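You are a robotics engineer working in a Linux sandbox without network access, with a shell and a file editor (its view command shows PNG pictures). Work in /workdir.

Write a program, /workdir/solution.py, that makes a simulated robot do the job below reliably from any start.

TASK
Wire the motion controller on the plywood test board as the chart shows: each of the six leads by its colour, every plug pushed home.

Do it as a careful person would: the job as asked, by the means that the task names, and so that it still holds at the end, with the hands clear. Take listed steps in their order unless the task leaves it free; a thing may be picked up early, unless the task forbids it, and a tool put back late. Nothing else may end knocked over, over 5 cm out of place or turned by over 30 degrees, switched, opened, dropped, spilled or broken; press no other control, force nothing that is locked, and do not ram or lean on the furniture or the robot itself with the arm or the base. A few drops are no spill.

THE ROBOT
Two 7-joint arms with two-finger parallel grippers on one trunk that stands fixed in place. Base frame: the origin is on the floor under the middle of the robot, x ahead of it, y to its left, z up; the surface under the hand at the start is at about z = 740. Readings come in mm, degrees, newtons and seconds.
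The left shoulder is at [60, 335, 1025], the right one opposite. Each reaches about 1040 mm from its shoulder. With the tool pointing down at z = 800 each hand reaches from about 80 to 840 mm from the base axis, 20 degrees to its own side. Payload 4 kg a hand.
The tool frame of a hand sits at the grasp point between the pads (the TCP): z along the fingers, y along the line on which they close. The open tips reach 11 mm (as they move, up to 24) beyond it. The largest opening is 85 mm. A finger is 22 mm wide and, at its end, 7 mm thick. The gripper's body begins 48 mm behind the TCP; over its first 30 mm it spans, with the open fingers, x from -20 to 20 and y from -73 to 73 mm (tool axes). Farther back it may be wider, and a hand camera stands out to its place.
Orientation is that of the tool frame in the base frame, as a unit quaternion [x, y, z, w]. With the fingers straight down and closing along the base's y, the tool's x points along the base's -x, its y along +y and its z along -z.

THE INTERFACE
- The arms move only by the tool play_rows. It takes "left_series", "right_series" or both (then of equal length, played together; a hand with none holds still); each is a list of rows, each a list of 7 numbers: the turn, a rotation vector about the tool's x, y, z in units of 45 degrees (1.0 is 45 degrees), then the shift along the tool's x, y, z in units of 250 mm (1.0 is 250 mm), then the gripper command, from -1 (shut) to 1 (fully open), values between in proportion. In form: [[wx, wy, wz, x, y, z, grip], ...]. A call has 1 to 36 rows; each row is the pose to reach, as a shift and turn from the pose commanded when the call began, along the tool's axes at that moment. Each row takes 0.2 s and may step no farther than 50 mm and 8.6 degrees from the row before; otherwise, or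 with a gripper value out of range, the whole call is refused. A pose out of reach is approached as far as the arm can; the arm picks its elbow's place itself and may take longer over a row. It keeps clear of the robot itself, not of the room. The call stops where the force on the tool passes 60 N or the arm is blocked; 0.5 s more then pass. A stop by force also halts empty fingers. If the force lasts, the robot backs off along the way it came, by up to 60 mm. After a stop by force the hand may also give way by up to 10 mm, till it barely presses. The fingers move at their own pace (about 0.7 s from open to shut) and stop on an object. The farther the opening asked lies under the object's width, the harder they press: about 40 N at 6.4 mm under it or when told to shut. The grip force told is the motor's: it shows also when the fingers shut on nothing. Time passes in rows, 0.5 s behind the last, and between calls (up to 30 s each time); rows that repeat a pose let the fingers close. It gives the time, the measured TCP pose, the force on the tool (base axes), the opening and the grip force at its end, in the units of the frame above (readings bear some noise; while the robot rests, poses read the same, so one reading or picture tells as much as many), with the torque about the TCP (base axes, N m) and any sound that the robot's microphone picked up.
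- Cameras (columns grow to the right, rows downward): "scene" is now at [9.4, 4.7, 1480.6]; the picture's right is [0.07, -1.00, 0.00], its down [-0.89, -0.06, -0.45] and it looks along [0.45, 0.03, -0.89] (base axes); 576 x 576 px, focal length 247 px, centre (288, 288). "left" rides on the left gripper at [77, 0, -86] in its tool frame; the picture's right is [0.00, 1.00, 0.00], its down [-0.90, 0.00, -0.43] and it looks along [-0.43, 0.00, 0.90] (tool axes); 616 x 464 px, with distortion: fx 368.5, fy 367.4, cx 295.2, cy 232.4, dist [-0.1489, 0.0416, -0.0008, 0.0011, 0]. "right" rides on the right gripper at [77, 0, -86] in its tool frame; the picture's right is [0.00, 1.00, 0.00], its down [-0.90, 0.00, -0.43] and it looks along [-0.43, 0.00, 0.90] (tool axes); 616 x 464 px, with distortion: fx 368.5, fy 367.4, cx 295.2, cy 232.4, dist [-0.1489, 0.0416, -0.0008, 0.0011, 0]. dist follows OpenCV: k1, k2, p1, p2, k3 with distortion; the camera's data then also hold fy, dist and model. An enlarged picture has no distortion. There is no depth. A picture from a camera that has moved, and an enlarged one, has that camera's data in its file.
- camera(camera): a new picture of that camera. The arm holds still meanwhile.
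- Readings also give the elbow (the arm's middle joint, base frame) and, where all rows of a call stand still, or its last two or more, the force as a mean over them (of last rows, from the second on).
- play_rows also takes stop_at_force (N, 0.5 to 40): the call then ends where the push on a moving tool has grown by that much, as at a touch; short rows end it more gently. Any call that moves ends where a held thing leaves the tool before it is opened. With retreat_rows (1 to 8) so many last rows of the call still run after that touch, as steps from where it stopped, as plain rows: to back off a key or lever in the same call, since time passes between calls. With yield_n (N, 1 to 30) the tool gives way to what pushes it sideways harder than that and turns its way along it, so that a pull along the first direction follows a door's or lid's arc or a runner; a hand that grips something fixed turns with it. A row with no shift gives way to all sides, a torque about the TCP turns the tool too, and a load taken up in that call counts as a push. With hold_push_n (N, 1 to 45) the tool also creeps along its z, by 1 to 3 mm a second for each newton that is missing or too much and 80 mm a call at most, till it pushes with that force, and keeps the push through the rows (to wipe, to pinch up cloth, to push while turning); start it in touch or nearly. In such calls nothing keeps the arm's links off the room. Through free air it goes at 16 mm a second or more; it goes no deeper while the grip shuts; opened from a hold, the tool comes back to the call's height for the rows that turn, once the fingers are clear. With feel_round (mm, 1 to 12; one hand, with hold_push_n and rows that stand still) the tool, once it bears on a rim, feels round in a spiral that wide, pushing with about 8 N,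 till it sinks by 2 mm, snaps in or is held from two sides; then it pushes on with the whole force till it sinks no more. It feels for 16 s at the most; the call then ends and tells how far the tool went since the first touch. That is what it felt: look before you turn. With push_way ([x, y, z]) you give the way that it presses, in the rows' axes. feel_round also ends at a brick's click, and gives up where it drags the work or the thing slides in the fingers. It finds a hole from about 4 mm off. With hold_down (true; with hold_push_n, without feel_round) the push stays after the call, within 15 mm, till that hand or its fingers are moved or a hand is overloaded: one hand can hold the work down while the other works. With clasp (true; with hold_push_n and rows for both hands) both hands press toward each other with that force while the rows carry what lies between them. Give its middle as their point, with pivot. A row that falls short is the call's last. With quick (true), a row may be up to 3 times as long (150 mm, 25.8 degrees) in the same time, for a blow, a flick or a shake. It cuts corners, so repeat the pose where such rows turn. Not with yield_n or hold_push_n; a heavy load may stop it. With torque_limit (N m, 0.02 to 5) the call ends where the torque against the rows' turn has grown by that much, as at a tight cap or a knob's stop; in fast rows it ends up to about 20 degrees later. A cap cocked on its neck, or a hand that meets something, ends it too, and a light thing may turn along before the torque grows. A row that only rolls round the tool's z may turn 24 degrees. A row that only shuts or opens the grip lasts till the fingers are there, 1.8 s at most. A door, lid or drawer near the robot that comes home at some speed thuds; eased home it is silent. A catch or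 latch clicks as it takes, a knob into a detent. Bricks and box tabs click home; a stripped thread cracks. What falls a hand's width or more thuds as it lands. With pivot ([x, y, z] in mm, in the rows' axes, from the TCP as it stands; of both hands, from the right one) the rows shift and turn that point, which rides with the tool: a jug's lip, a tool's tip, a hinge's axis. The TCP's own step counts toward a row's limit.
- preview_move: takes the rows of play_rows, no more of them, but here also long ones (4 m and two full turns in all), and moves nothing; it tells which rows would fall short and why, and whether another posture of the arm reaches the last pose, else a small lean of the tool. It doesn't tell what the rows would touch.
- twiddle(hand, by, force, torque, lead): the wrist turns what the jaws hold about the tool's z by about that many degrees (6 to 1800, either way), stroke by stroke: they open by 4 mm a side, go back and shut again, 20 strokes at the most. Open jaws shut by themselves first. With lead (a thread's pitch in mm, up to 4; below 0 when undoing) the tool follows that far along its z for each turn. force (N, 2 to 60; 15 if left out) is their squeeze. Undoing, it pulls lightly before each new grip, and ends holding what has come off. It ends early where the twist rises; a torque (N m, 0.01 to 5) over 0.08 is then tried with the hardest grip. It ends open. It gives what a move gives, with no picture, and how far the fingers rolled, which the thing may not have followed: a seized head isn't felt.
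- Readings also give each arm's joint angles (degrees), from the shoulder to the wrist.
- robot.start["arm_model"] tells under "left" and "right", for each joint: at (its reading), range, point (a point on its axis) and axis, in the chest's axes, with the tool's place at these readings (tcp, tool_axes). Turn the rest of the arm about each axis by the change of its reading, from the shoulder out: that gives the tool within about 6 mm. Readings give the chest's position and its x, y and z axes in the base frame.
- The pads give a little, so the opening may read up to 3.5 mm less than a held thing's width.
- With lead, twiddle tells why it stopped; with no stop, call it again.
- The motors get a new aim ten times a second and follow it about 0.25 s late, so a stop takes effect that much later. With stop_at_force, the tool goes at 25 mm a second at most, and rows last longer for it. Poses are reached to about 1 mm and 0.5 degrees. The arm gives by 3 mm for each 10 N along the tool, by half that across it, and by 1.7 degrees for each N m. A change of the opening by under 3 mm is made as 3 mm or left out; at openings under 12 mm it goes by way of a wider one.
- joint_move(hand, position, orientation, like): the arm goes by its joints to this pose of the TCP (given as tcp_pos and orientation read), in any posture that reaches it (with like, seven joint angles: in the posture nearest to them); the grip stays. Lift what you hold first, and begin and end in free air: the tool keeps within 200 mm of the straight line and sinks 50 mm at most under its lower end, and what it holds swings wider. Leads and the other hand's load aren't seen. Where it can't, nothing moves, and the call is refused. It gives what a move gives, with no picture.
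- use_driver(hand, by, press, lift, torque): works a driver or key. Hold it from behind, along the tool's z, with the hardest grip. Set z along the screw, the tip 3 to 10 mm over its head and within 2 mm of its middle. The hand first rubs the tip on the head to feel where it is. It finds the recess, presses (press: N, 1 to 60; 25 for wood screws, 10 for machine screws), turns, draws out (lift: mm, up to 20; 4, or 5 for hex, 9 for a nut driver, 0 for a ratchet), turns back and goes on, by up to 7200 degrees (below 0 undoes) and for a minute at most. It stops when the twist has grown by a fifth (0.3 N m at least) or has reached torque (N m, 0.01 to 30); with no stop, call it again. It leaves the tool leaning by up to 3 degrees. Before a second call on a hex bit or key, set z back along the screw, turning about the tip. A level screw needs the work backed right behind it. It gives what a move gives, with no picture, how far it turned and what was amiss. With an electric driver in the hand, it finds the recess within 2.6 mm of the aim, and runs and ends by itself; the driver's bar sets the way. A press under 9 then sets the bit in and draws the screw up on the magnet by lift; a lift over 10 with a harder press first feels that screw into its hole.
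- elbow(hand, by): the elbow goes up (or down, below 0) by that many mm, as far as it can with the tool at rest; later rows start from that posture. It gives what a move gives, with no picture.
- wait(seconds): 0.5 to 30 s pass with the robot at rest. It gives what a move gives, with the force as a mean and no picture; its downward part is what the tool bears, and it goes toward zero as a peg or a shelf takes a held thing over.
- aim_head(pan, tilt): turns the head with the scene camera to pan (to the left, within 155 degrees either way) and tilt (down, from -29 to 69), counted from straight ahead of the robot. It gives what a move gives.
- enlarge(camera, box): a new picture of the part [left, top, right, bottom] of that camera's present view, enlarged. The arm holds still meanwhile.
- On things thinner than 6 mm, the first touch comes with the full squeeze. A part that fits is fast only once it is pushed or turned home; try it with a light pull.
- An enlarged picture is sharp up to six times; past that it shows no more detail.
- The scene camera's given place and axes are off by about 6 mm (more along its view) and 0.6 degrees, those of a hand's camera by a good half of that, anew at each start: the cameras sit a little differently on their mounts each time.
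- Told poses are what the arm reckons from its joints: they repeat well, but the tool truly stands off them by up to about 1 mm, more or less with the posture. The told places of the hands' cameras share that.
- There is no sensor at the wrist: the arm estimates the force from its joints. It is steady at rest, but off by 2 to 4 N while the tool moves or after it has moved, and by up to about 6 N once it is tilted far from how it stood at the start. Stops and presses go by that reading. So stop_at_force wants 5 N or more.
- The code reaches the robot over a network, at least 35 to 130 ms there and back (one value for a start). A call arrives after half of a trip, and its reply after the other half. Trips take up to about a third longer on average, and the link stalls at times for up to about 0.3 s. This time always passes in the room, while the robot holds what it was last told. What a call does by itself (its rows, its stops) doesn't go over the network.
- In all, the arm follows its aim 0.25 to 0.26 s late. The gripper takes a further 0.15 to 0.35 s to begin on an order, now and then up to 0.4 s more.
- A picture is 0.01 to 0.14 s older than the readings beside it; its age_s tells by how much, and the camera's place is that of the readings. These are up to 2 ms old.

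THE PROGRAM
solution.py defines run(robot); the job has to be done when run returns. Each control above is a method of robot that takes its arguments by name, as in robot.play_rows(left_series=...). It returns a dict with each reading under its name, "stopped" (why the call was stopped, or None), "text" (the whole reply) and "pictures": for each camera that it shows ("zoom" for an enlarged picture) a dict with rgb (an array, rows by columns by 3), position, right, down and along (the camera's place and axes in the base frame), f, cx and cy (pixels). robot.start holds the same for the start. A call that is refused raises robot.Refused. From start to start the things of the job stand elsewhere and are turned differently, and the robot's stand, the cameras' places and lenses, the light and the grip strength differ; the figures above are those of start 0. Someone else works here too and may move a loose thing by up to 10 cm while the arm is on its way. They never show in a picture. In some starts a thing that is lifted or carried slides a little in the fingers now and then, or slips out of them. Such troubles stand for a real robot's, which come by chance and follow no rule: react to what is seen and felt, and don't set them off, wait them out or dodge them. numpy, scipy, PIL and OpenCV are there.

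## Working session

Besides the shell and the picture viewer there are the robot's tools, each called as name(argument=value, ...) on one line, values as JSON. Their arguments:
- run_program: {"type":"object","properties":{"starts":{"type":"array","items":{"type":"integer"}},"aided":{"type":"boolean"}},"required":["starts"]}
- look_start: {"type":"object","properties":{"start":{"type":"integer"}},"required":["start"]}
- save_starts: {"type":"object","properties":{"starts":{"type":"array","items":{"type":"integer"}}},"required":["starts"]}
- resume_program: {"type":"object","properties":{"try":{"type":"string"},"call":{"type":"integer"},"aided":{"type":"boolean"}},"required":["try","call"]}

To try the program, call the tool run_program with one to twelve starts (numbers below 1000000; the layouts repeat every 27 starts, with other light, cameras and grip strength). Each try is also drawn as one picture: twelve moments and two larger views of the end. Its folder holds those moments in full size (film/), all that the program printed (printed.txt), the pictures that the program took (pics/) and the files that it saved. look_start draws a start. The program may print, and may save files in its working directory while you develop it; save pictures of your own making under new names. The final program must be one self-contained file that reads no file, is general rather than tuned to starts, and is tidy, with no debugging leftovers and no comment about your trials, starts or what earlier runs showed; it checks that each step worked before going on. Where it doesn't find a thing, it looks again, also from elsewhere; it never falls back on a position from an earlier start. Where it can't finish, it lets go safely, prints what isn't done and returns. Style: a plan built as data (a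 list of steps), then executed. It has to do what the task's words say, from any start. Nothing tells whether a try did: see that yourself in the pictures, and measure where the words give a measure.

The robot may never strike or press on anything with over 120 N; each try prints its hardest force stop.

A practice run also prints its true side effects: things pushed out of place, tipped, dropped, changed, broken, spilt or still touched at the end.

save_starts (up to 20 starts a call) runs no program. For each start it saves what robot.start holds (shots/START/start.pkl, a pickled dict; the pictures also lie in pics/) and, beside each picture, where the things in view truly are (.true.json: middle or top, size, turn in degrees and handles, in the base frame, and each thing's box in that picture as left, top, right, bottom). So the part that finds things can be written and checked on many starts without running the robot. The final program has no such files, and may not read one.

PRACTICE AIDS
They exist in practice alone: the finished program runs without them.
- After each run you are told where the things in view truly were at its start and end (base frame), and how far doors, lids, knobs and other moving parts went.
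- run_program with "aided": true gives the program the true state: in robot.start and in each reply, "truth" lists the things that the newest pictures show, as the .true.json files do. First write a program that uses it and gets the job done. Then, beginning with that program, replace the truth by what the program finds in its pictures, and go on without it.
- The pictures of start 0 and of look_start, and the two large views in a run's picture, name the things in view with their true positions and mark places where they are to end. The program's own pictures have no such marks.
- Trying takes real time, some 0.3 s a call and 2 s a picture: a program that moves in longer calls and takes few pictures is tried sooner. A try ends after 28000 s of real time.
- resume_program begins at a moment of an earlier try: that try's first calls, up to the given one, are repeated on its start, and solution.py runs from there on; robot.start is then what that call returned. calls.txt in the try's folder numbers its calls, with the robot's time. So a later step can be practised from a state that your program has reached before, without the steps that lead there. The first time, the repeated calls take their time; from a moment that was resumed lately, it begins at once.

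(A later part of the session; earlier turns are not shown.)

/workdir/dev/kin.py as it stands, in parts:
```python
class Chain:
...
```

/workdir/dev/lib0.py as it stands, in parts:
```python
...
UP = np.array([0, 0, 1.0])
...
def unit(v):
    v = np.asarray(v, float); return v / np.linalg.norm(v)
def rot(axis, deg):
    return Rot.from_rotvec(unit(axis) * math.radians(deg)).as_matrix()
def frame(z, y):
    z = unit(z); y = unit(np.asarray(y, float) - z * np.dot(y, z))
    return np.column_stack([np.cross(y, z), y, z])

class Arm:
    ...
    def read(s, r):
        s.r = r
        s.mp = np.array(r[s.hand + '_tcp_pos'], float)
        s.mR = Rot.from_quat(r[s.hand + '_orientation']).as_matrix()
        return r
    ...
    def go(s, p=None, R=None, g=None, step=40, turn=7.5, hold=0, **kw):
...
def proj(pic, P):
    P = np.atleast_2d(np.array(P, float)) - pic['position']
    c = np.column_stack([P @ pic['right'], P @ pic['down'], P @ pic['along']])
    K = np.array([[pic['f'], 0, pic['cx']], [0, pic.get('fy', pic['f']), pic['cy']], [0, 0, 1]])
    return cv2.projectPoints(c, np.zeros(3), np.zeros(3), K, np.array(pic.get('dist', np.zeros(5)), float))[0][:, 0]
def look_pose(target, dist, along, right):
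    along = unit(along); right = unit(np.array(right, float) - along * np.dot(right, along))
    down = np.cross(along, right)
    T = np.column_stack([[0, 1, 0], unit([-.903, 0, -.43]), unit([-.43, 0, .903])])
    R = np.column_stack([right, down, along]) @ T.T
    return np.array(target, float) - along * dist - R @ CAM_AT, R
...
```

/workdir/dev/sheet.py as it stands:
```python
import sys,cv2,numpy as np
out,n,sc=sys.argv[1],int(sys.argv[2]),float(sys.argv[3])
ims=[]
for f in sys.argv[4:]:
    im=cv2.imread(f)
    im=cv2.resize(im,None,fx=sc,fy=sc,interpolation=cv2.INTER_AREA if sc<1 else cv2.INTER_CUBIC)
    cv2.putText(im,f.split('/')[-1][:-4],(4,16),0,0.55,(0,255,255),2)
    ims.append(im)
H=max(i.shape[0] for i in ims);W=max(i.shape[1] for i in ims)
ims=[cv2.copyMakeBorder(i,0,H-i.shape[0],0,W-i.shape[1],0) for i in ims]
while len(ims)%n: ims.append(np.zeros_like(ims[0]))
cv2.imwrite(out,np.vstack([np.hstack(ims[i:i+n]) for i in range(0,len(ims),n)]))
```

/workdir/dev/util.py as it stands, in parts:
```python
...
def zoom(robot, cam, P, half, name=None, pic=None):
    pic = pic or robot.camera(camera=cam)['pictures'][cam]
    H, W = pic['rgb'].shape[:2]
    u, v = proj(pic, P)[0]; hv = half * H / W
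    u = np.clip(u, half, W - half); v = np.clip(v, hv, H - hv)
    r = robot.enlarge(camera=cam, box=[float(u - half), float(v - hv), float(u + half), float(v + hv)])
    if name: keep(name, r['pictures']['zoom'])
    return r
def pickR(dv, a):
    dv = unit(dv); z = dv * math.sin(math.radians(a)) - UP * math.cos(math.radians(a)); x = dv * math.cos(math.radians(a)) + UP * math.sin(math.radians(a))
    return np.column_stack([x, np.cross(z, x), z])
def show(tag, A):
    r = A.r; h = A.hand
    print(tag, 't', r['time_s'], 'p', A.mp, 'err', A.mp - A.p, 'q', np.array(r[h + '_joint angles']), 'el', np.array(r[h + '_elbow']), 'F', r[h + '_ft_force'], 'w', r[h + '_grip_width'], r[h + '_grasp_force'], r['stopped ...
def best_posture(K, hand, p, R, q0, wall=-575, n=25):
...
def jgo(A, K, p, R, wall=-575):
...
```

View /workdir/out/a.png

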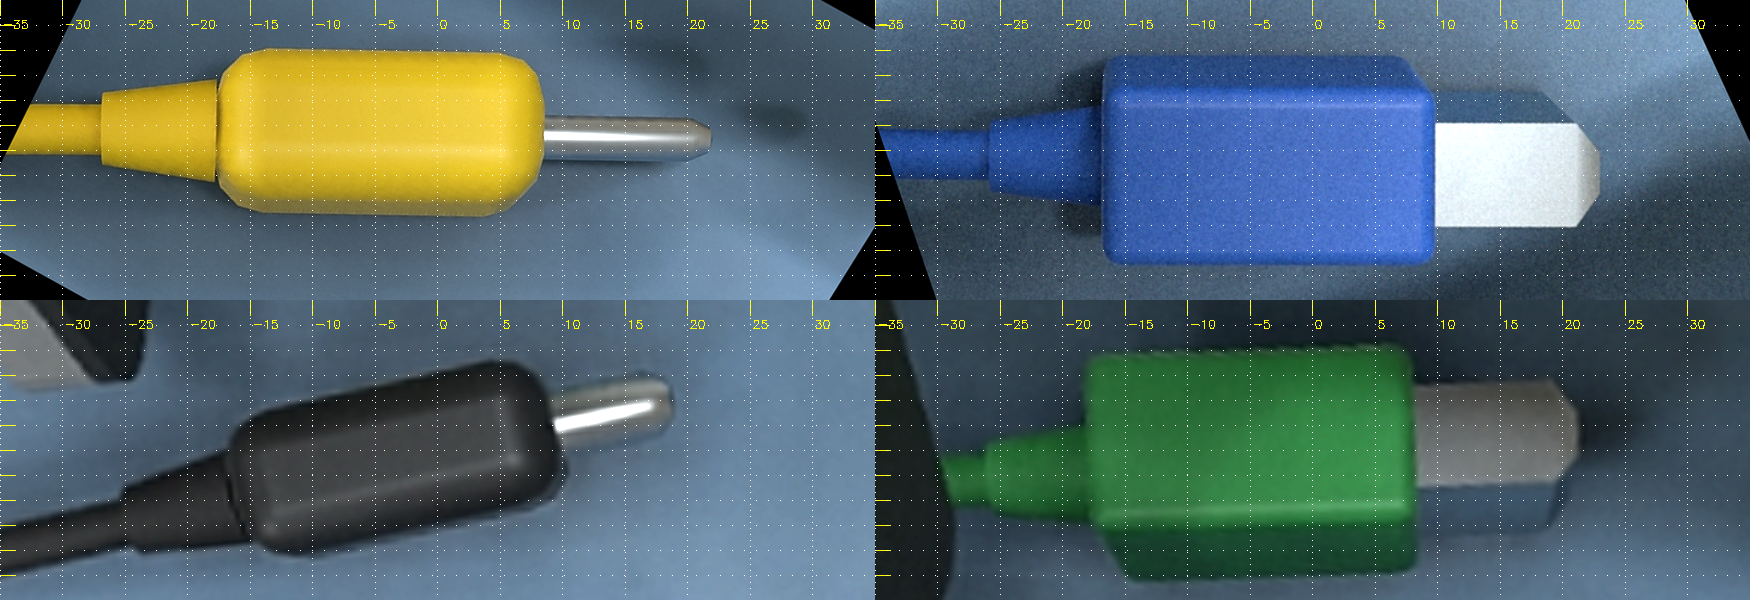

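```bash
cd /workdir; cat >> dev/util.py <<'E'
B0 = np.array([560.3, 28.4, 782.0]); BR = rot(UP, -0.38)
SOCK = {k: B0 + BR @ v for k, v in dict(X=(0, 105, 0), Y=(0, 63, 0), Z=(0, 21, 0), LIMIT=(0, -21, 0), PROBE=(0, -63, 0), POWER=(0, -105, 0), ZM=(110, 146, 30), XM=(110, 88, 30), YM=(110, 30, 30), SUPPLY=(104, -32, 6), SENSOR=(108, -92, -2), PLATE=(104, -148, -8)).items()}
def pick(A, K, C, dv, a, half=7.5):
    """C truth centre"""
    dv = unit(dv); R = pickR(dv, a); F = np.array(C, float) + dv * 8.5; F[2] = 740 + half
    corner = F - dv * 13; corner[2] = 741.0
    tcp = corner - 24.5 * R[:, 2] + 11 * R[:, 0]
    if abs(A.grip - 32) > 2: A.go(g=32)
    jgo(A, K, tcp + UP * 70, R)
    A.go(tcp + UP * 4, step=25)
    A.go(tcp - UP * 4, step=2, stop_at_force=6); show('touch', A)
    z0 = A.mp[2]
    A.go(A.mp + UP * 1.0)
    A.go(g=0, hold=1); show('shut', A)
    F[2] = z0 - 24.5 * -R[2, 2] - 11 * R[2, 0] + half
    w = np.cross(UP, dv); F += w * np.dot(A.mp - F, w)
    return A.mR.T @ (F - A.mp), A.mR.T @ np.column_stack([dv, w, UP])
def insert_pose(held, S, n, h):
    Ft, Pt = held; n = unit(n)
    R = np.column_stack([-UP, np.cross(n, -UP), n]) @ Pt.T
    return S + UP * h - R @ Ft, R
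def truth(r, name):
    t = r.get('truth', []); t = t['things'] if isinstance(t, dict) else t
    return [(x['centre'], x.get('yaw'), x.get('tilt'), x.get('foot_top_z')) for x in t if x['name'] == name + ' plug']
def snap(robot, P=(560, 100, 780), half=75, name=None):
    r = robot.enlarge(camera='scene', box=list(map(float, np.r_[proj(snap.pic, P)[0] - half, proj(snap.pic, P)[0] + half])))
    if name: print('   truth', truth(r, name))
    return r
E
cat > dev/e4.py <<'E'
def run(robot):
    L, Rr = Arm(robot, 'left'), Arm(robot, 'right')
    KL, KR = Chain(robot.start, 'left'), Chain(robot.start, 'right')
    robot.aim_head(pan=5, tilt=50); snap.pic = robot.camera(camera='scene')['pictures']['scene']
    p, R = look_pose([560, 150, 830], 420, [0.6, 1, -0.35], [-1, 0.6, 0])
    jgo(Rr, KR, p, R)
    held = pick(L, KL, [654, 309, 747], [3, -22, 0], 62); print(held)
    zoom(robot, 'left', L.mp + L.mR @ held[0], 120)
    L.go(L.p + UP * 100, step=25); snap(robot, name='green')
    p, R = insert_pose(held, SOCK['Y'], BR[:, 1], 13)
    L.go(p + [0, 60, 70], R, step=25); show('over', L); snap(robot, name='green'); robot.camera(camera='right')
    L.go(p + UP * 4, step=25); show('over', L); snap(robot, name='green')
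    zoom(robot, 'left', SOCK['Y'], 80)
    for k in range(14):
        L.go(L.p - UP * 1.5, hold=2); show(f'in {L.p[2] - p[2]:.1f} / {L.mp[2] - p[2]:.1f}', L)
        if k in (4,): zoom(robot, 'left', SOCK['Y'], 80)
        if L.r['left_ft_force'][2] > 30: break
    zoom(robot, 'left', SOCK['Y'], 80)
    L.go(L.mp); L.go(g=30, hold=1); show('open', L)
    L.go(L.p - L.R[:, 2] * 30, step=15)
    zoom(robot, 'left', SOCK['Y'], 120)
    L.go(L.p + [0, 100, 100]); snap(robot, name='green'); robot.camera(camera='right'); robot.camera(camera='left')
E
cat dev/lib0.py dev/kin.py dev/util.py dev/e4.py > solution.py
```

```text
(no output)
```

run_program(starts=[0], aided=true)

```text
start 0: the program ran to its end; ended at 52 s after 47 calls; force stops 0; side effects: none; picture: runs/006_start0/film.png
truly, at the start (base frame, mm): red lead middle [602.0, -369.0, 743.0]; red plug middle [575.0, -267.0, 747.0], turned -83.0 degrees; red plug middle [615.0, -264.0, 747.0], turned -76.0 degrees; green lead middle [656.0, 414.0, 743.0]; green plug middle [654.0, 309.0, 747.0], turned -74.0 degrees; green plug middle [694.0, 317.0, 747.0], turned -72.0 degrees; blue lead middle [420.0, -217.0, 743.0]; blue plug middle [440.0, -114.0, 747.0], turned -109.0 degrees; blue plug middle [477.0, -129.0, 747.0], turned -102.0 degrees; yellow lead middle [407.0, 255.0, 743.0]; yellow plug middle [439.0, 154.0, 746.0], turned -57.0 degrees; yellow plug middle [474.0, 173.0, 746.0], turned -48.0 degrees; white lead middle [687.0, -325.0, 743.0]; white plug middle [692.0, -220.0, 746.0], turned -103.0 degrees; white plug middle [731.0, -230.0, 746.0], turned -87.0 degrees; black lead middle [586.0, 416.0, 743.0]
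truly, at the end (base frame, mm): red lead middle [602.0, -369.0, 743.0]; red plug middle [575.0, -267.0, 747.0], turned -83.0 degrees; red plug middle [615.0, -264.0, 747.0], turned -76.0 degrees; green lead middle [509.0, 120.0, 765.0]; green plug middle [618.0, 110.0, 765.0], turned 83.0 degrees; green plug middle [557.0, 223.0, 750.0], turned 139.0 degrees; blue lead middle [420.0, -217.0, 743.0]; blue plug middle [440.0, -114.0, 747.0], turned -109.0 degrees; blue plug middle [477.0, -129.0, 747.0], turned -102.0 degrees; yellow lead middle [407.0, 255.0, 743.0]; yellow plug middle [439.0, 154.0, 746.0], turned -57.0 degrees; yellow plug middle [474.0, 173.0, 746.0], turned -48.0 degrees; white lead middle [687.0, -325.0, 743.0]; white plug middle [692.0, -220.0, 746.0], turned -103.0 degrees; white plug middle [731.0, -230.0, 746.0], turned -87.0 degrees; black lead middle [586.0, 416.0, 743.0]
[0.6 0.3 0.6] q [ 25.2  45.7  26.7  93.5 -58.5  58.  -56.8] el [ 336.9  206.1 1315.9] F [-2.6, 0.2, 1.0] w 14.0 39.5 None []
in -0.5 / 1.6 t 31.9 p [561.3 106.3 826.2] err [0.5 0.3 2.1] q [ 25.1  45.7  26.6  93.8 -58.7  57.7 -56.5] el [ 336.9  207.  1316.8] F [-2.0, 0.4, 3.9] w 14.0 40.1 None []
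in -2.0 / 1.4 t 33.1 p [561.5 106.5 826. ] err [0.7 0.5 3.4] q [ 25.   45.8  26.6  93.6 -58.6  58.  -56.6] el [ 338.1  207.1 1316. ] F [-3.7, 0.8, 5.9] w 14.0 39.5 None []
in -3.5 / 1.4 t 34.3 p [561.6 106.5 826. ] err [0.8 0.5 4.9] q [ 24.9  45.8  26.5  93.5 -58.6  58.1 -56.5] el [ 338.1  208.2 1316. ] F [-5.1, 0.7, 9.3] w 14.0 39.8 None []
in -5.0 / 1.4 t 35.8 p [561.5 106.5 826. ] err [0.7 0.5 6.4] q [ 24.9  45.7  26.4  93.7 -58.8  57.9 -56.3] el [ 338.   207.8 1317. ] F [-4.2, 1.1, 10.7] w 14.0 39.8 None []
in -6.5 / 1.4 t 37.0 p [561.5 106.6 826. ] err [0.7 0.6 7.9] q [ 24.8  45.7  26.4  93.7 -58.8  57.9 -56.2] el [ 337.9  207.9 1316.2] F [-5.5, 1.7, 13.9] w 14.0 39.9 None []
in -8.0 / 1.4 t 38.2 p [561.6 106.6 826. ] err [0.8 0.6 9.4] q [ 24.8  45.8  26.3  93.7 -58.8  57.9 -56.2] el [ 337.9  207.9 1316.2] F [-5.7, 2.0, 15.4] w 14.0 40.1 None []
in -9.5 / 1.3 t 39.4 p [561.7 106.6 825.9] err [ 0.9  0.6 10.8] q [ 24.7  45.8  26.3  93.7 -58.9  57.9 -56.1] el [ 338.   208.9 1315.9] F [-6.5, 2.4, 18.7] w 14.0 39.9 None []
in -11.0 / 1.3 t 40.6 p [561.7 106.6 825.9] err [ 0.9  0.6 12.3] q [ 24.6  45.8  26.2  93.7 -58.9  58.  -56. ] el [ 339.   209.2 1315.9] F [-7.0, 2.9, 20.4] w 14.0 40.1 None []
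in -12.5 / 1.3 t 41.8 p [561.8 106.6 825.9] err [ 1.   0.6 13.8] q [ 24.5  45.8  26.2  93.7 -59.   58.  -55.9] el [ 339.   209.2 1315.9] F [-8.0, 3.4, 23.6] w 14.0 40.4 None []
in -14.0 / 1.3 t 43.0 p [561.9 106.6 825.9] err [ 1.1  0.6 15.3] q [ 24.5  45.9  26.1  93.6 -59.   58.  -55.9] el [ 338.9  210.1 1315.9] F [-8.4, 3.6, 25.4] w 14.0 39.6 None []
in -15.5 / 1.2 t 44.2 p [562.  106.5 825.8] err [ 1.2  0.5 16.7] q [ 24.4  45.9  26.1  93.6 -59.   58.  -55.7] el [ 338.9  210.1 1315.9] F [-9.3, 4.1, 28.5] w 14.0 39.9 None []
in -17.0 / 1.4 t 45.4 p [562.  106.3 826. ] err [ 1.2  0.3 18.4] q [ 24.3  45.9  26.   93.6 -59.1  58.  -55.7] el [ 340.   210.  1314.9] F [-9.8, 4.4, 30.1] w 14.0 39.4 None []
open t 48.1 p [561.6 106.6 826. ] err [-0.4  0.3  0. ] q [ 25.6  46.   27.5  93.4 -58.9  58.6 -56.5] el [ 336.8  203.9 1314.9] F [-1.6, -0.9, 0.0] w 30.0 0.0 None []
   truth [([618.0, 110.0, 765.0], 83.0, 63, [748.0, 782.0]), ([557.0, 223.0, 750.0], 139.0, 81, [738.0, 762.0])]
```

```bash
cd /workdir; head -22 runs/006_start0/printed.txt | cut -c1-260; P=runs/006_start0/pics;  python3 dev/sheet.py out/a.png 4 0.78 $(ls $P/*zoom.png $P/*right.png | tail -n +2) $(ls $P/*_left.png | tail -1)
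```

```text
   like [-12.5  14.2 -25.  139.   77.6 -28.8 144.1]
jm t 7.9 p [412.9 -95.8 950.6] err [0.5 0.2 0.5] q [-13.5  14.5 -26.  139.   77.3 -28.9 144.7] el [ 157.9 -359.9 1433. ] F [-3.6, -2.4, -0.7] w 85.1 0.0 None []
   like [-27.4  66.8  -2.8  66.2 -55.4  82.  134.7]
jm t 14.2 p [651.2 330.1 832.1] err [ 0.   0.3 -0.1] q [-26.9  66.9  -1.8  65.8 -56.1  82.8 134.8] el [ 403.   510.1 1190. ] F [-5.3, -0.9, 0.9] w 31.9 0.1 None []
touch t 16.8 p [651.1 329.9 760.5] err [-0.1  0.1  2.3] q [-27.4  74.7  -2.7  62.9 -55.8  79.9 138.8] el [ 417.9  521.1 1136. ] F [-4.0, 0.8, 4.9] w 31.9 0.0 None []
shut t 19.1 p [651.  329.9 761.4] err [-0.1  0.  -0.1] q [-27.3  74.5  -2.6  63.  -55.8  79.8 138.7] el [ 417.8  521.1 1137. ] F [-3.2, 0.7, 1.5] w 14.0 40.0 None []
(array([ 0.9, -0.1, 33. ]), array([[ 0.5, -0. ,  0.9],
       [-0. , -1. ,  0. ],
       [ 0.9, -0. , -0.5]]))
   truth [([655.0, 309.0, 848.0], -113.0, 90, [840.0, 855.0]), ([700.0, 317.0, 750.0], 12.0, 90, [740.0, 761.0])]
over t 26.2 p [561.1 165.6 894.4] err [ 0.3 -0.4 -0.2] q [ 21.3  39.3  31.1  91.7 -52.1  67.3 -58.2] el [ 313.1  238.  1347.9] F [-2.7, 0.6, -0.4] w 14.0 39.2 None []
   truth [([562.0, 151.0, 874.0], 89.0, 1, [850.0, 899.0]), ([566.0, 215.0, 754.0], 130.0, 60, [736.0, 772.0])]
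over t 27.9 p [560.3 105.9 828.4] err [-0.5 -0.1 -0.2] q [ 25.4  45.4  26.8  93.7 -58.3  58.1 -57. ] el [ 334.8  206.1 1318. ] F [-1.3, 0.0, -0.3] w 14.0 39.8 None []
   truth [([561.0, 92.0, 808.0], 89.0, 1, [784.0, 832.0]), ([561.0, 220.0, 753.0], 140.0, 67, [736.0, 769.0])]
in 2.5 / 2.1 t 29.5 p [561.3 106.3 826.7] err [ 0.5  0.3 -0.4] q [ 25.2  45.7  26.7  93.5 -58.4  58.1 -56.9] el [ 336.8  206.2 1317.2] F [-2.5, 0.8, 0.3] w 14.0 39.8 None []
in 1.0 / 1.6 t 30.7 p [561.4 106.3 826.2] err [0.6 0.3 0.6] q [ 25.2  45.7  26.7  93.5 -58.5  58.  -56.8] el [ 336.9  206.1 1315.9] F [-2.6, 0.2, 1.0] w 14.0 39.5 None []
in -0.5 / 1.6 t 31.9 p [561.3 106.3 826.2] err [0.5 0.3 2.1] q [ 25.1  45.7  26.6  93.8 -58.7  57.7 -56.5] el [ 336.9  207.  1316.8] F [-2.0, 0.4, 3.9] w 14.0 40.1 None []
in -2.0 / 1.4 t 33.1 p [561.5 106.5 826. ] err [0.7 0.5 3.4] q [ 25.   45.8  26.6  93.6 -58.6  58.  -56.6] el [ 338.1  207.1 1316. ] F [-3.7, 0.8, 5.9] w 14.0 39.5 None []
in -3.5 / 1.4 t 34.3 p [561.6 106.5 826. ] err [0.8 0.5 4.9] q [ 24.9  45.8  26.5  93.5 -58.6  58.1 -56.5] el [ 338.1  208.2 1316. ] F [-5.1, 0.7, 9.3] w 14.0 39.8 None []
in -5.0 / 1.4 t 35.8 p [561.5 106.5 826. ] err [0.7 0.5 6.4] q [ 24.9  45.7  26.4  93.7 -58.8  57.9 -56.3] el [ 338.   207.8 1317. ] F [-4.2, 1.1, 10.7] w 14.0 39.8 None []
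in -6.5 / 1.4 t 37.0 p [561.5 106.6 826. ] err [0.7 0.6 7.9] q [ 24.8  45.7  26.4  93.7 -58.8  57.9 -56.2] el [ 337.9  207.9 1316.2] F [-5.5, 1.7, 13.9] w 14.0 39.9 None []
in -8.0 / 1.4 t 38.2 p [561.6 106.6 826. ] err [0.8 0.6 9.4] q [ 24.8  45.8  26.3  93.7 -58.8  57.9 -56.2] el [ 337.9  207.9 1316.2] F [-5.7, 2.0, 15.4] w 14.0 40.1 None []
```

View /workdir/out/a.png

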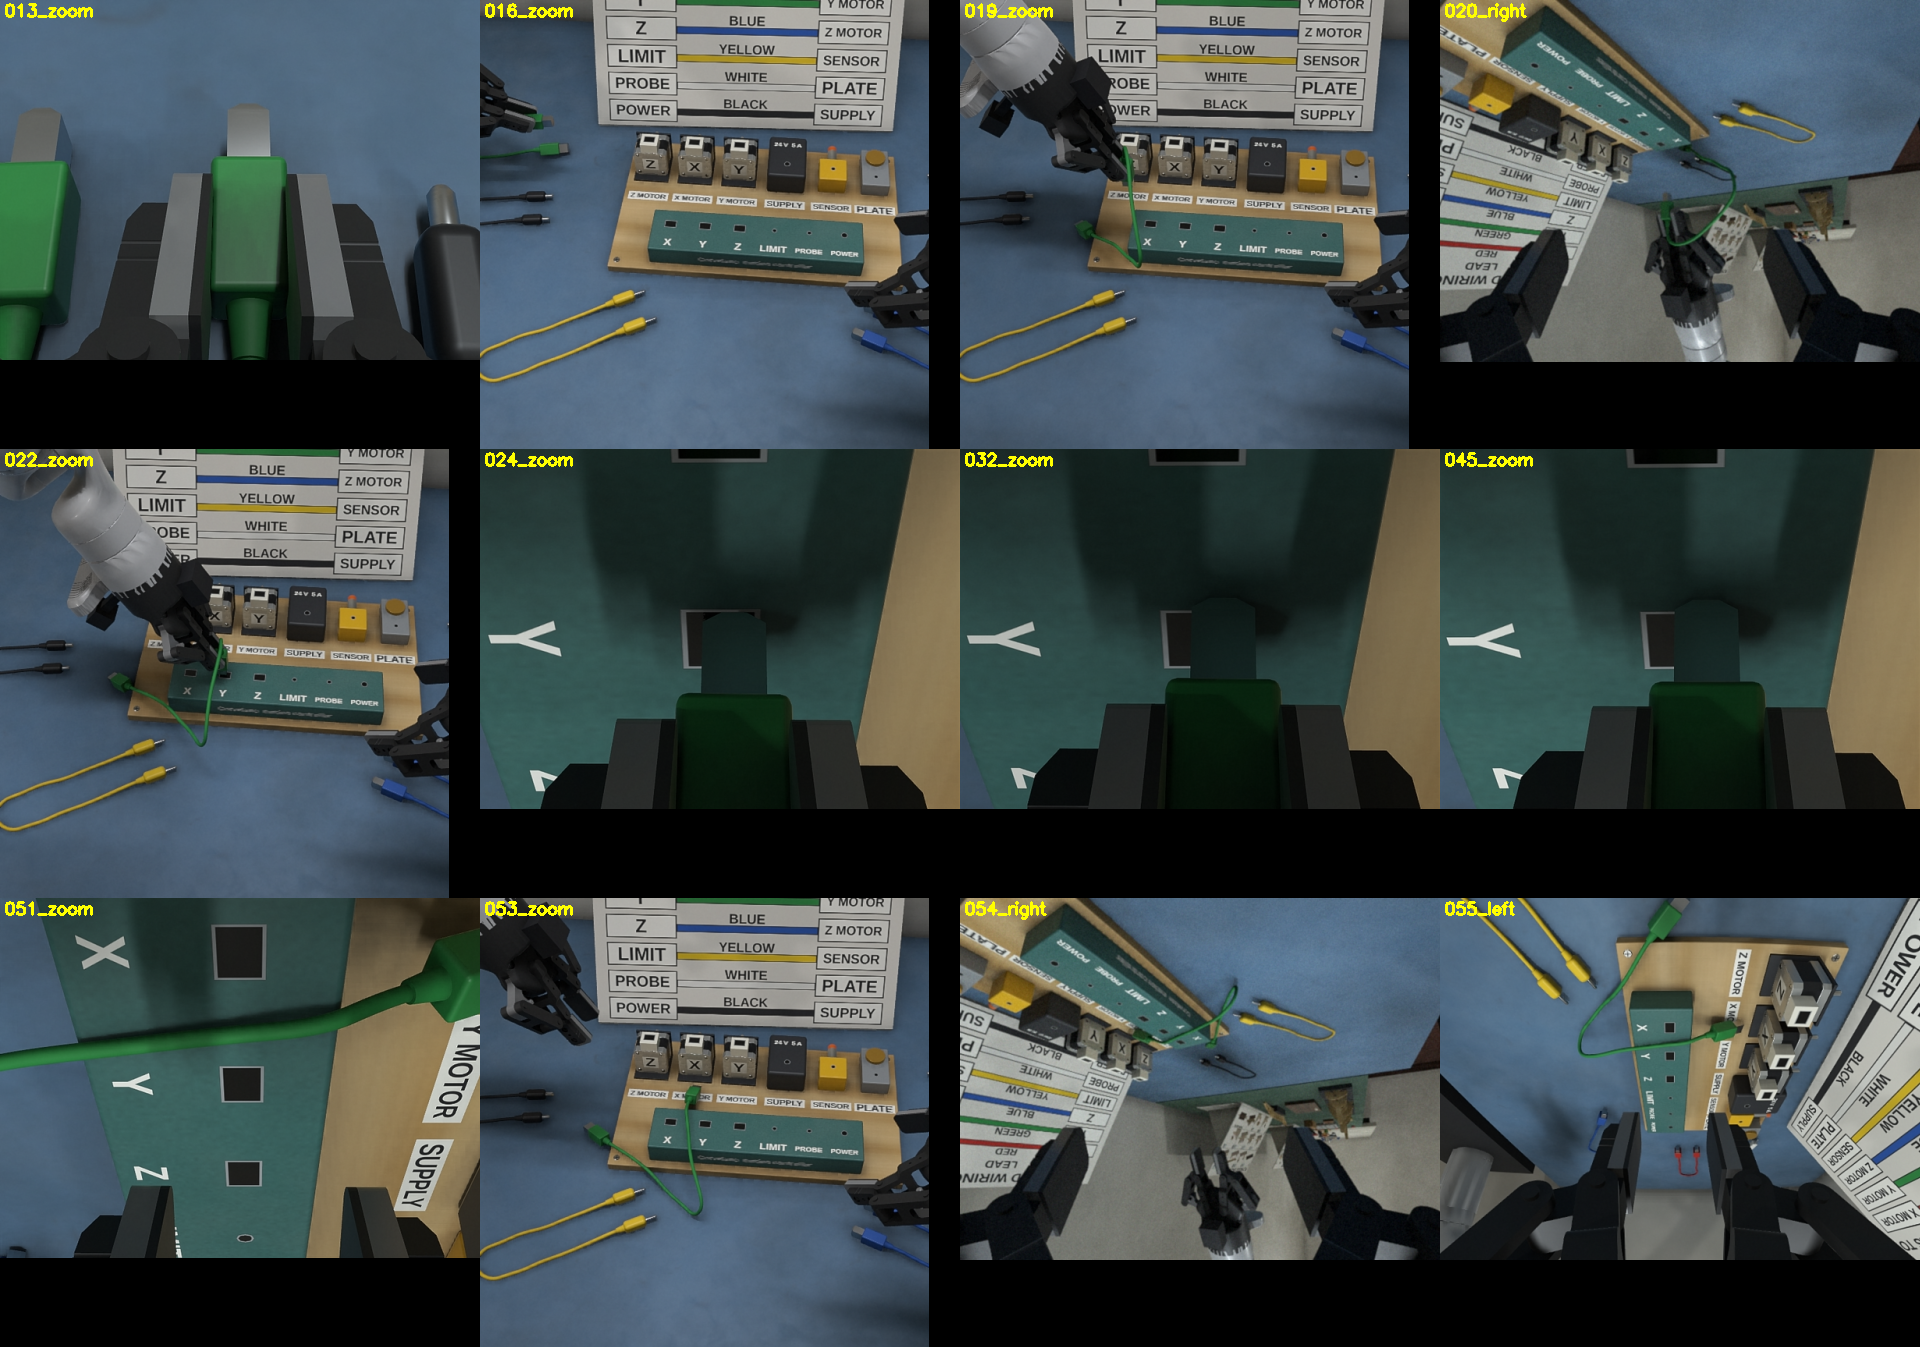

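```bash
cd /workdir; cat runs/006_start0/calls.txt | sed -n 15,26p; cat > dev/t3.py <<'E'
exec(open('dev/lib0.py').read());exec(open('dev/util.py').read())
import json
def load(f):
    p=json.load(open(f+'.json')); p={k:np.array(v) if isinstance(v,list) else v for k,v in p.items()}; p['rgb']=cv2.imread(f+'.png')[...,::-1]; return p
def fix(pic,m):
    A=np.column_stack([pic['right'],pic['down'],pic['along']])
    B=A@Rot.from_rotvec(m[3:]/100).as_matrix()
    return dict(pic,position=pic['position']+A@m[:3],right=B[:,0],down=B[:,1],along=B[:,2])
m=np.array([0,0,6,.25,-.48,.1])
ims=[]
for f,z in [('024',784.5),('032',782)]:
    p=fix(load(f'runs/006_start0/pics/{f}_zoom'),m); im=np.clip(p['rgb']*3.,0,255).astype('u1').copy()
    S=SOCK['Y']
    def poly(P,c): cv2.polylines(im,[(proj(p,P)*16).astype('i4')],True,c,1,cv2.LINE_AA,4)
    poly([S+[a*5,b*7,0] for a,b in [(1,1),(1,-1),(-1,-1),(-1,1)]],(255,0,0))
    poly([S+[a*2,b*4,z-782] for a,b in [(1,1),(1,-1),(-1,-1),(-1,1)]],(255,255,0))
    poly([S+[a*7,b*7.5,z-782+13] for a,b in [(1,1),(1,-1),(-1,-1),(-1,1)]],(255,255,0))
    print(p['position']-S,p['f'])
    ims.append(im)
cv2.imwrite('out/a.png',np.hstack(ims)[...,::-1])
E
python3 dev/t3.py
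```

```text
15 26.3 s enlarge
16 26.4 s camera
17 27.9 s play_rows
18 28.1 s enlarge
19 28.2 s camera
20 28.3 s enlarge
21 29.5 s play_rows
22 30.7 s play_rows
23 31.9 s play_rows
24 33.1 s play_rows
25 34.3 s play_rows
26 34.5 s camera
[  0.4 119.5  83.9] 1391.7
[  1.7 120.   80.9] 1389.5
```

View /workdir/out/a.png

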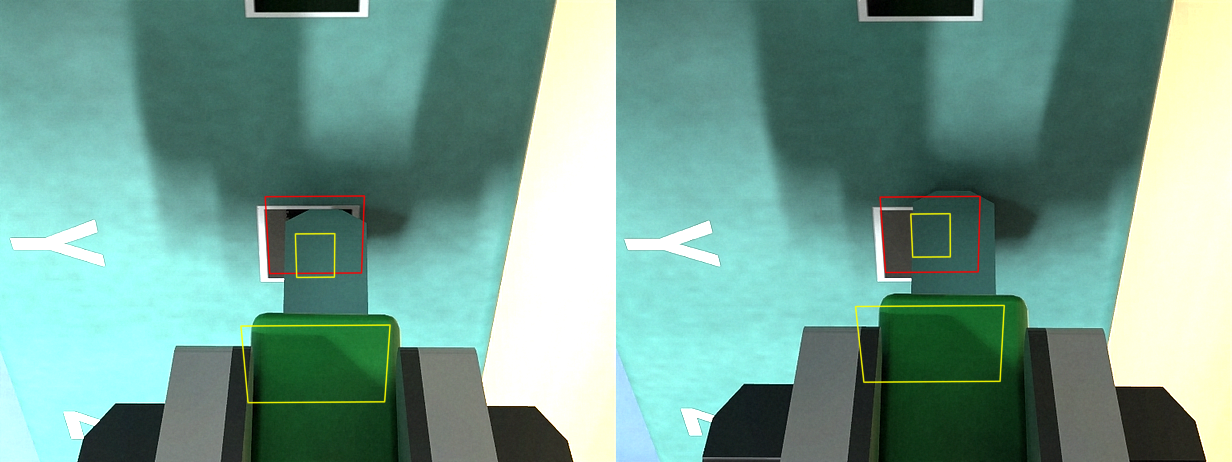

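```bash
cd /workdir; cat > dev/e5.py <<'E'
def run(robot):
    print({k: type(v) for k, v in robot.start.items()})
    r = robot.wait(seconds=0.5); robot.start.update(r)
    L = Arm(robot, 'left'); L.grip = 0
    z0 = 826.2
    L.go(L.mp + [-2.3, -3.8, 0], hold=2); show('al', L)
    zoom(robot, 'left', SOCK['Y'], 80)
    for k in range(22):
        L.go(L.p - UP * 1.5, hold=2); show(f'in {L.p[2] - z0:.1f} / {L.mp[2] - z0:.1f}', L)
        if k in (4,): zoom(robot, 'left', SOCK['Y'], 80)
        if L.r['left_ft_force'][2] > 32: break
    zoom(robot, 'left', SOCK['Y'], 80)
    L.go(L.mp); L.go(g=30, hold=1); show('open', L)
    L.go(L.p - L.R[:, 2] * 30, step=15)
    zoom(robot, 'left', SOCK['Y'], 120)
    snap.pic = robot.camera(camera='scene')['pictures']['scene']
    L.go(L.p + [0, 100, 100]); snap(robot, name='green'); robot.camera(camera='right'); robot.camera(camera='left')
E
sed -i "s/'q', np.array(r\[h + '_joint angles'\]), 'el', np.array(r\[h + '_elbow'\]), //" dev/util.py
cat dev/lib0.py dev/kin.py dev/util.py dev/e5.py > solution.py
```

```text
(no output)
```

resume_program(try="006_start0", call=17, aided=true)

```text
start 0: the program ran to its end; ended at 63 s after 40 calls; force stops 0; side effects: none; picture: runs/007_start0/film.png
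truly, at the start (base frame, mm): red lead middle [602.0, -369.0, 743.0]; red plug middle [575.0, -267.0, 747.0], turned -83.0 degrees; red plug middle [615.0, -264.0, 747.0], turned -76.0 degrees; green lead middle [656.0, 414.0, 743.0]; green plug middle [654.0, 309.0, 747.0], turned -74.0 degrees; green plug middle [694.0, 317.0, 747.0], turned -72.0 degrees; blue lead middle [420.0, -217.0, 743.0]; blue plug middle [440.0, -114.0, 747.0], turned -109.0 degrees; blue plug middle [477.0, -129.0, 747.0], turned -102.0 degrees; yellow lead middle [407.0, 255.0, 743.0]; yellow plug middle [439.0, 154.0, 746.0], turned -57.0 degrees; yellow plug middle [474.0, 173.0, 746.0], turned -48.0 degrees; white lead middle [687.0, -325.0, 743.0]; white plug middle [692.0, -220.0, 746.0], turned -103.0 degrees; white plug middle [731.0, -230.0, 746.0], turned -87.0 degrees; black lead middle [586.0, 416.0, 743.0]
truly, at the end (base frame, mm): red lead middle [602.0, -369.0, 743.0]; red plug middle [575.0, -267.0, 747.0], turned -83.0 degrees; red plug middle [615.0, -264.0, 747.0], turned -76.0 degrees; green lead middle [499.0, 114.0, 803.0]; green plug middle [560.0, 88.0, 793.0], turned 89.0 degrees; green plug middle [559.0, 220.0, 752.0], turned 146.0 degrees; blue lead middle [420.0, -217.0, 743.0]; blue plug middle [440.0, -114.0, 747.0], turned -109.0 degrees; blue plug middle [477.0, -129.0, 747.0], turned -102.0 degrees; yellow lead middle [407.0, 255.0, 743.0]; yellow plug middle [439.0, 154.0, 746.0], turned -57.0 degrees; yellow plug middle [474.0, 173.0, 746.0], turned -48.0 degrees; white lead middle [687.0, -325.0, 743.0]; white plug middle [692.0, -220.0, 746.0], turned -103.0 degrees; white plug middle [731.0, -230.0, 746.0], turned -87.0 degrees; black lead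 middle [586.0, 416.0, 743.0]
rr [0.5 0.1 0.3] F [-2.5, -0.4, -0.4] w 14.0 39.6 None []
in -0.5 / -1.0 t 33.0 p [558.7 102.5 825.2] err [ 0.6  0.  -0.5] F [-3.4, -0.3, -0.1] w 14.0 39.4 None []
in -2.0 / -1.7 t 34.2 p [558.8 102.3 824.5] err [ 0.7 -0.2  0.3] F [-3.9, 0.7, 0.4] w 14.0 40.2 None []
in -3.5 / -2.7 t 35.4 p [558.5 102.3 823.5] err [ 0.4 -0.2  0.8] F [-3.9, 0.7, 2.5] w 14.0 39.9 None []
in -5.0 / -3.2 t 36.6 p [558.6 102.3 823. ] err [ 0.5 -0.2  1.8] F [-4.2, 1.3, 3.7] w 14.0 39.3 None []
in -6.5 / -4.0 t 38.1 p [558.8 102.2 822.2] err [ 0.7 -0.3  2.5] F [-4.7, 1.8, 5.4] w 14.0 39.9 None []
in -8.0 / -4.5 t 39.3 p [558.6 102.2 821.7] err [ 0.5 -0.3  3.5] F [-4.1, 1.6, 6.7] w 14.0 39.6 None []
in -9.5 / -7.0 t 40.5 p [558.6 102.1 819.2] err [ 0.5 -0.4  2.5] F [-4.0, 1.7, 4.4] w 14.0 39.8 None []
in -11.0 / -7.3 t 41.7 p [558.6 102.2 818.9] err [ 0.5 -0.3  3.7] F [-4.7, 1.7, 6.3] w 14.0 39.4 None []
in -12.5 / -7.7 t 42.9 p [558.8 102.2 818.5] err [ 0.7 -0.3  4.8] F [-4.9, 2.0, 7.8] w 14.0 39.3 None []
in -14.0 / -8.1 t 44.1 p [558.8 102.2 818.1] err [ 0.7 -0.3  5.9] F [-5.8, 2.4, 10.1] w 14.0 39.8 None []
in -15.5 / -8.5 t 45.3 p [558.6 102.4 817.7] err [ 0.5 -0.1  7. ] F [-6.3, 2.3, 11.6] w 14.0 40.0 None []
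in -17.0 / -8.9 t 46.5 p [558.7 102.4 817.3] err [ 0.6 -0.1  8.1] F [-6.9, 2.6, 13.2] w 14.0 39.8 None []
in -18.5 / -12.7 t 47.7 p [558.8 102.3 813.5] err [ 0.7 -0.2  5.8] F [-4.0, 1.0, 7.5] w 14.0 40.0 None ['heard: snap']
in -20.0 / -13.0 t 48.9 p [558.9 102.4 813.2] err [ 0.8 -0.1  7. ] F [-6.3, 2.0, 13.2] w 14.0 39.5 None []
in -21.5 / -13.0 t 50.1 p [558.9 102.4 813.2] err [ 0.8 -0.1  8.5] F [-6.8, 2.0, 14.9] w 14.0 39.9 None []
in -23.0 / -13.0 t 51.3 p [558.9 102.5 813.2] err [ 0.8  0.  10. ] F [-7.7, 2.6, 18.1] w 14.0 40.1 None []
in -24.5 / -13.0 t 52.5 p [558.9 102.5 813.2] err [ 0.8  0.  11.5] F [-8.5, 2.9, 19.9] w 14.0 39.8 None []
in -26.0 / -13.1 t 53.7 p [559.  102.6 813.1] err [ 0.9  0.1 12.9] F [-9.2, 3.3, 21.7] w 14.0 40.1 None []
in -27.5 / -13.1 t 54.9 p [559.  102.6 813.1] err [ 0.9  0.1 14.4] F [-10.4, 3.8, 24.8] w 14.0 39.5 None []
in -29.0 / -13.2 t 56.1 p [559.  102.6 813. ] err [ 0.9  0.1 15.8] F [-10.8, 4.1, 26.8] w 14.0 39.8 None []
in -30.5 / -13.2 t 57.3 p [559.1 102.6 813. ] err [ 1.   0.1 17.3] F [-12.1, 4.8, 29.8] w 14.0 39.7 None []
open t 60.0 p [559.7 103.1 812.9] err [ 0.6  0.5 -0.1] F [-3.4, -0.5, -2.1] w 29.7 0.0 None []
   truth [([560.0, 88.0, 793.0], 89.0, 0, [769.0, 817.0]), ([559.0, 220.0, 752.0], 146.0, 71, [736.0, 768.0])]
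```

```bash
cd /workdir; head -3 runs/007_start0/printed.txt | cut -c1-900; P=runs/007_start0/pics;  python3 dev/sheet.py out/a.png 3 0.9 $(ls $P/*zoom.png) $(ls $P/*_left.png | tail -1)
```

```text
{'stopped': <class 'NoneType'>, 'text': <class 'str'>, 'time_s': <class 'float'>, 'left_tcp_pos': <class 'list'>, 'left_orientation': <class 'list'>, 'left_ft_force': <class 'list'>, 'left_wrist_torque': <class 'list'>, 'left_grip_width': <class 'float'>, 'left_grasp_force': <class 'float'>, 'left_joint angles': <class 'list'>, 'left_elbow': <class 'list'>, 'right_tcp_pos': <class 'list'>, 'right_orientation': <class 'list'>, 'right_ft_force': <class 'list'>, 'right_wrist_torque': <class 'list'>, 'right_grip_width': <class 'float'>, 'right_grasp_force': <class 'float'>, 'right_joint angles': <class 'list'>, 'right_elbow': <class 'list'>, "left joints allow a turn about the tool's z of": <class 'list'>, 'chest position': <class 'list'>, 'chest axes': <class 'list'>, 'head pan, tilt': <class 'list'>, 'truth': <class 'list'>, 'pictures': <class 'dict'>, 'arm_model': <class 'dict'>}
al t 30.3 p [558.6 102.4 828.6] err [ 0.5 -0.1 -0.1] F [-1.9, 0.5, -0.9] w 14.0 40.3 None []
in 1.0 / 1.3 t 31.8 p [558.6 102.6 827.5] err [0.5 0.1 0.3] F [-2.5, -0.4, -0.4] w 14.0 39.6 None []
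```

View /workdir/out/a.png

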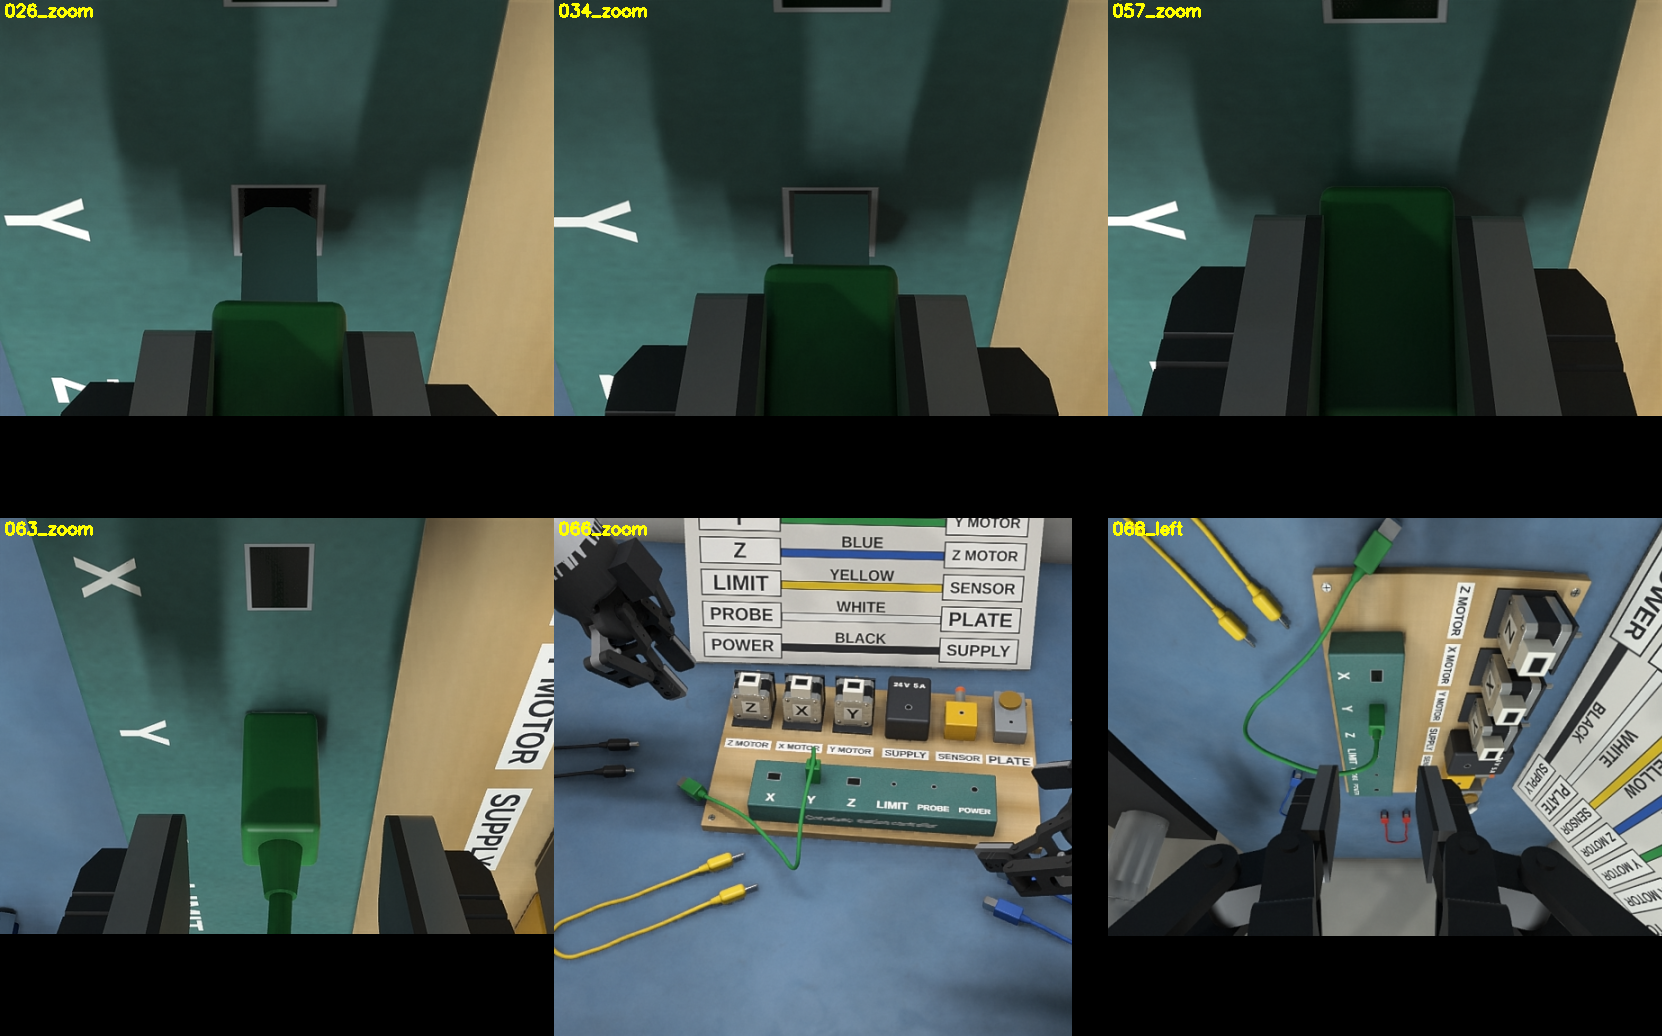

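```bash
cd /workdir; cat > dev/e6.py <<'E'
def run(robot):
    L, Rr = Arm(robot, 'left'), Arm(robot, 'right')
    KL, KR = Chain(robot.start, 'left'), Chain(robot.start, 'right')
    robot.aim_head(pan=5, tilt=45); snap.pic = robot.camera(camera='scene')['pictures']['scene']
    Bp = np.array([430, 30, 880.])
    p, R = look_pose(Bp, 230, [0.0, 1, -0.6], [-1, 0, 0])
    jgo(Rr, KR, p, R)
    dv = unit([3, -22, 0])
    held = pick(L, KL, [654, 309, 747], dv, 5); print(held)
    L.go([600, 300, 1180], step=25); show('lift', L)
    # nose up and outward: the cord hangs straight
    L.go([430, 60, 1230], frame([0.3, -1, -0.3], [-1, -0.3, 0]) if L.R[0, 1] < 0 else frame([0.3, -1, -0.3], [1, 0.3, 0]), step=15, turn=5); show('hang', L)
    for k in range(8):
        r = robot.camera(camera='scene'); print(truth(r, 'green'))
        if k in (3, 5): robot.wait(seconds=2)
    snap(robot, [430, 30, 1050], 110)
    B = min((t[0] for t in truth(r, 'green')), key=lambda c: c[2])
    for al in ([0.0, 1, -0.6], [1, 0.8, -0.8]):
        p, R = look_pose(B, 200, al, np.cross(UP, al))
        jgo(Rr, KR, p, R)
        r = zoom(robot, 'right', B, 90); print(truth(r, 'green'))
        r = zoom(robot, 'right', B, 90); print(truth(r, 'green'))
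    snap(robot, [430, 30, 1050], 110)
E
cat dev/lib0.py dev/kin.py dev/util.py dev/e6.py > solution.py
```

```text
(no output)
```

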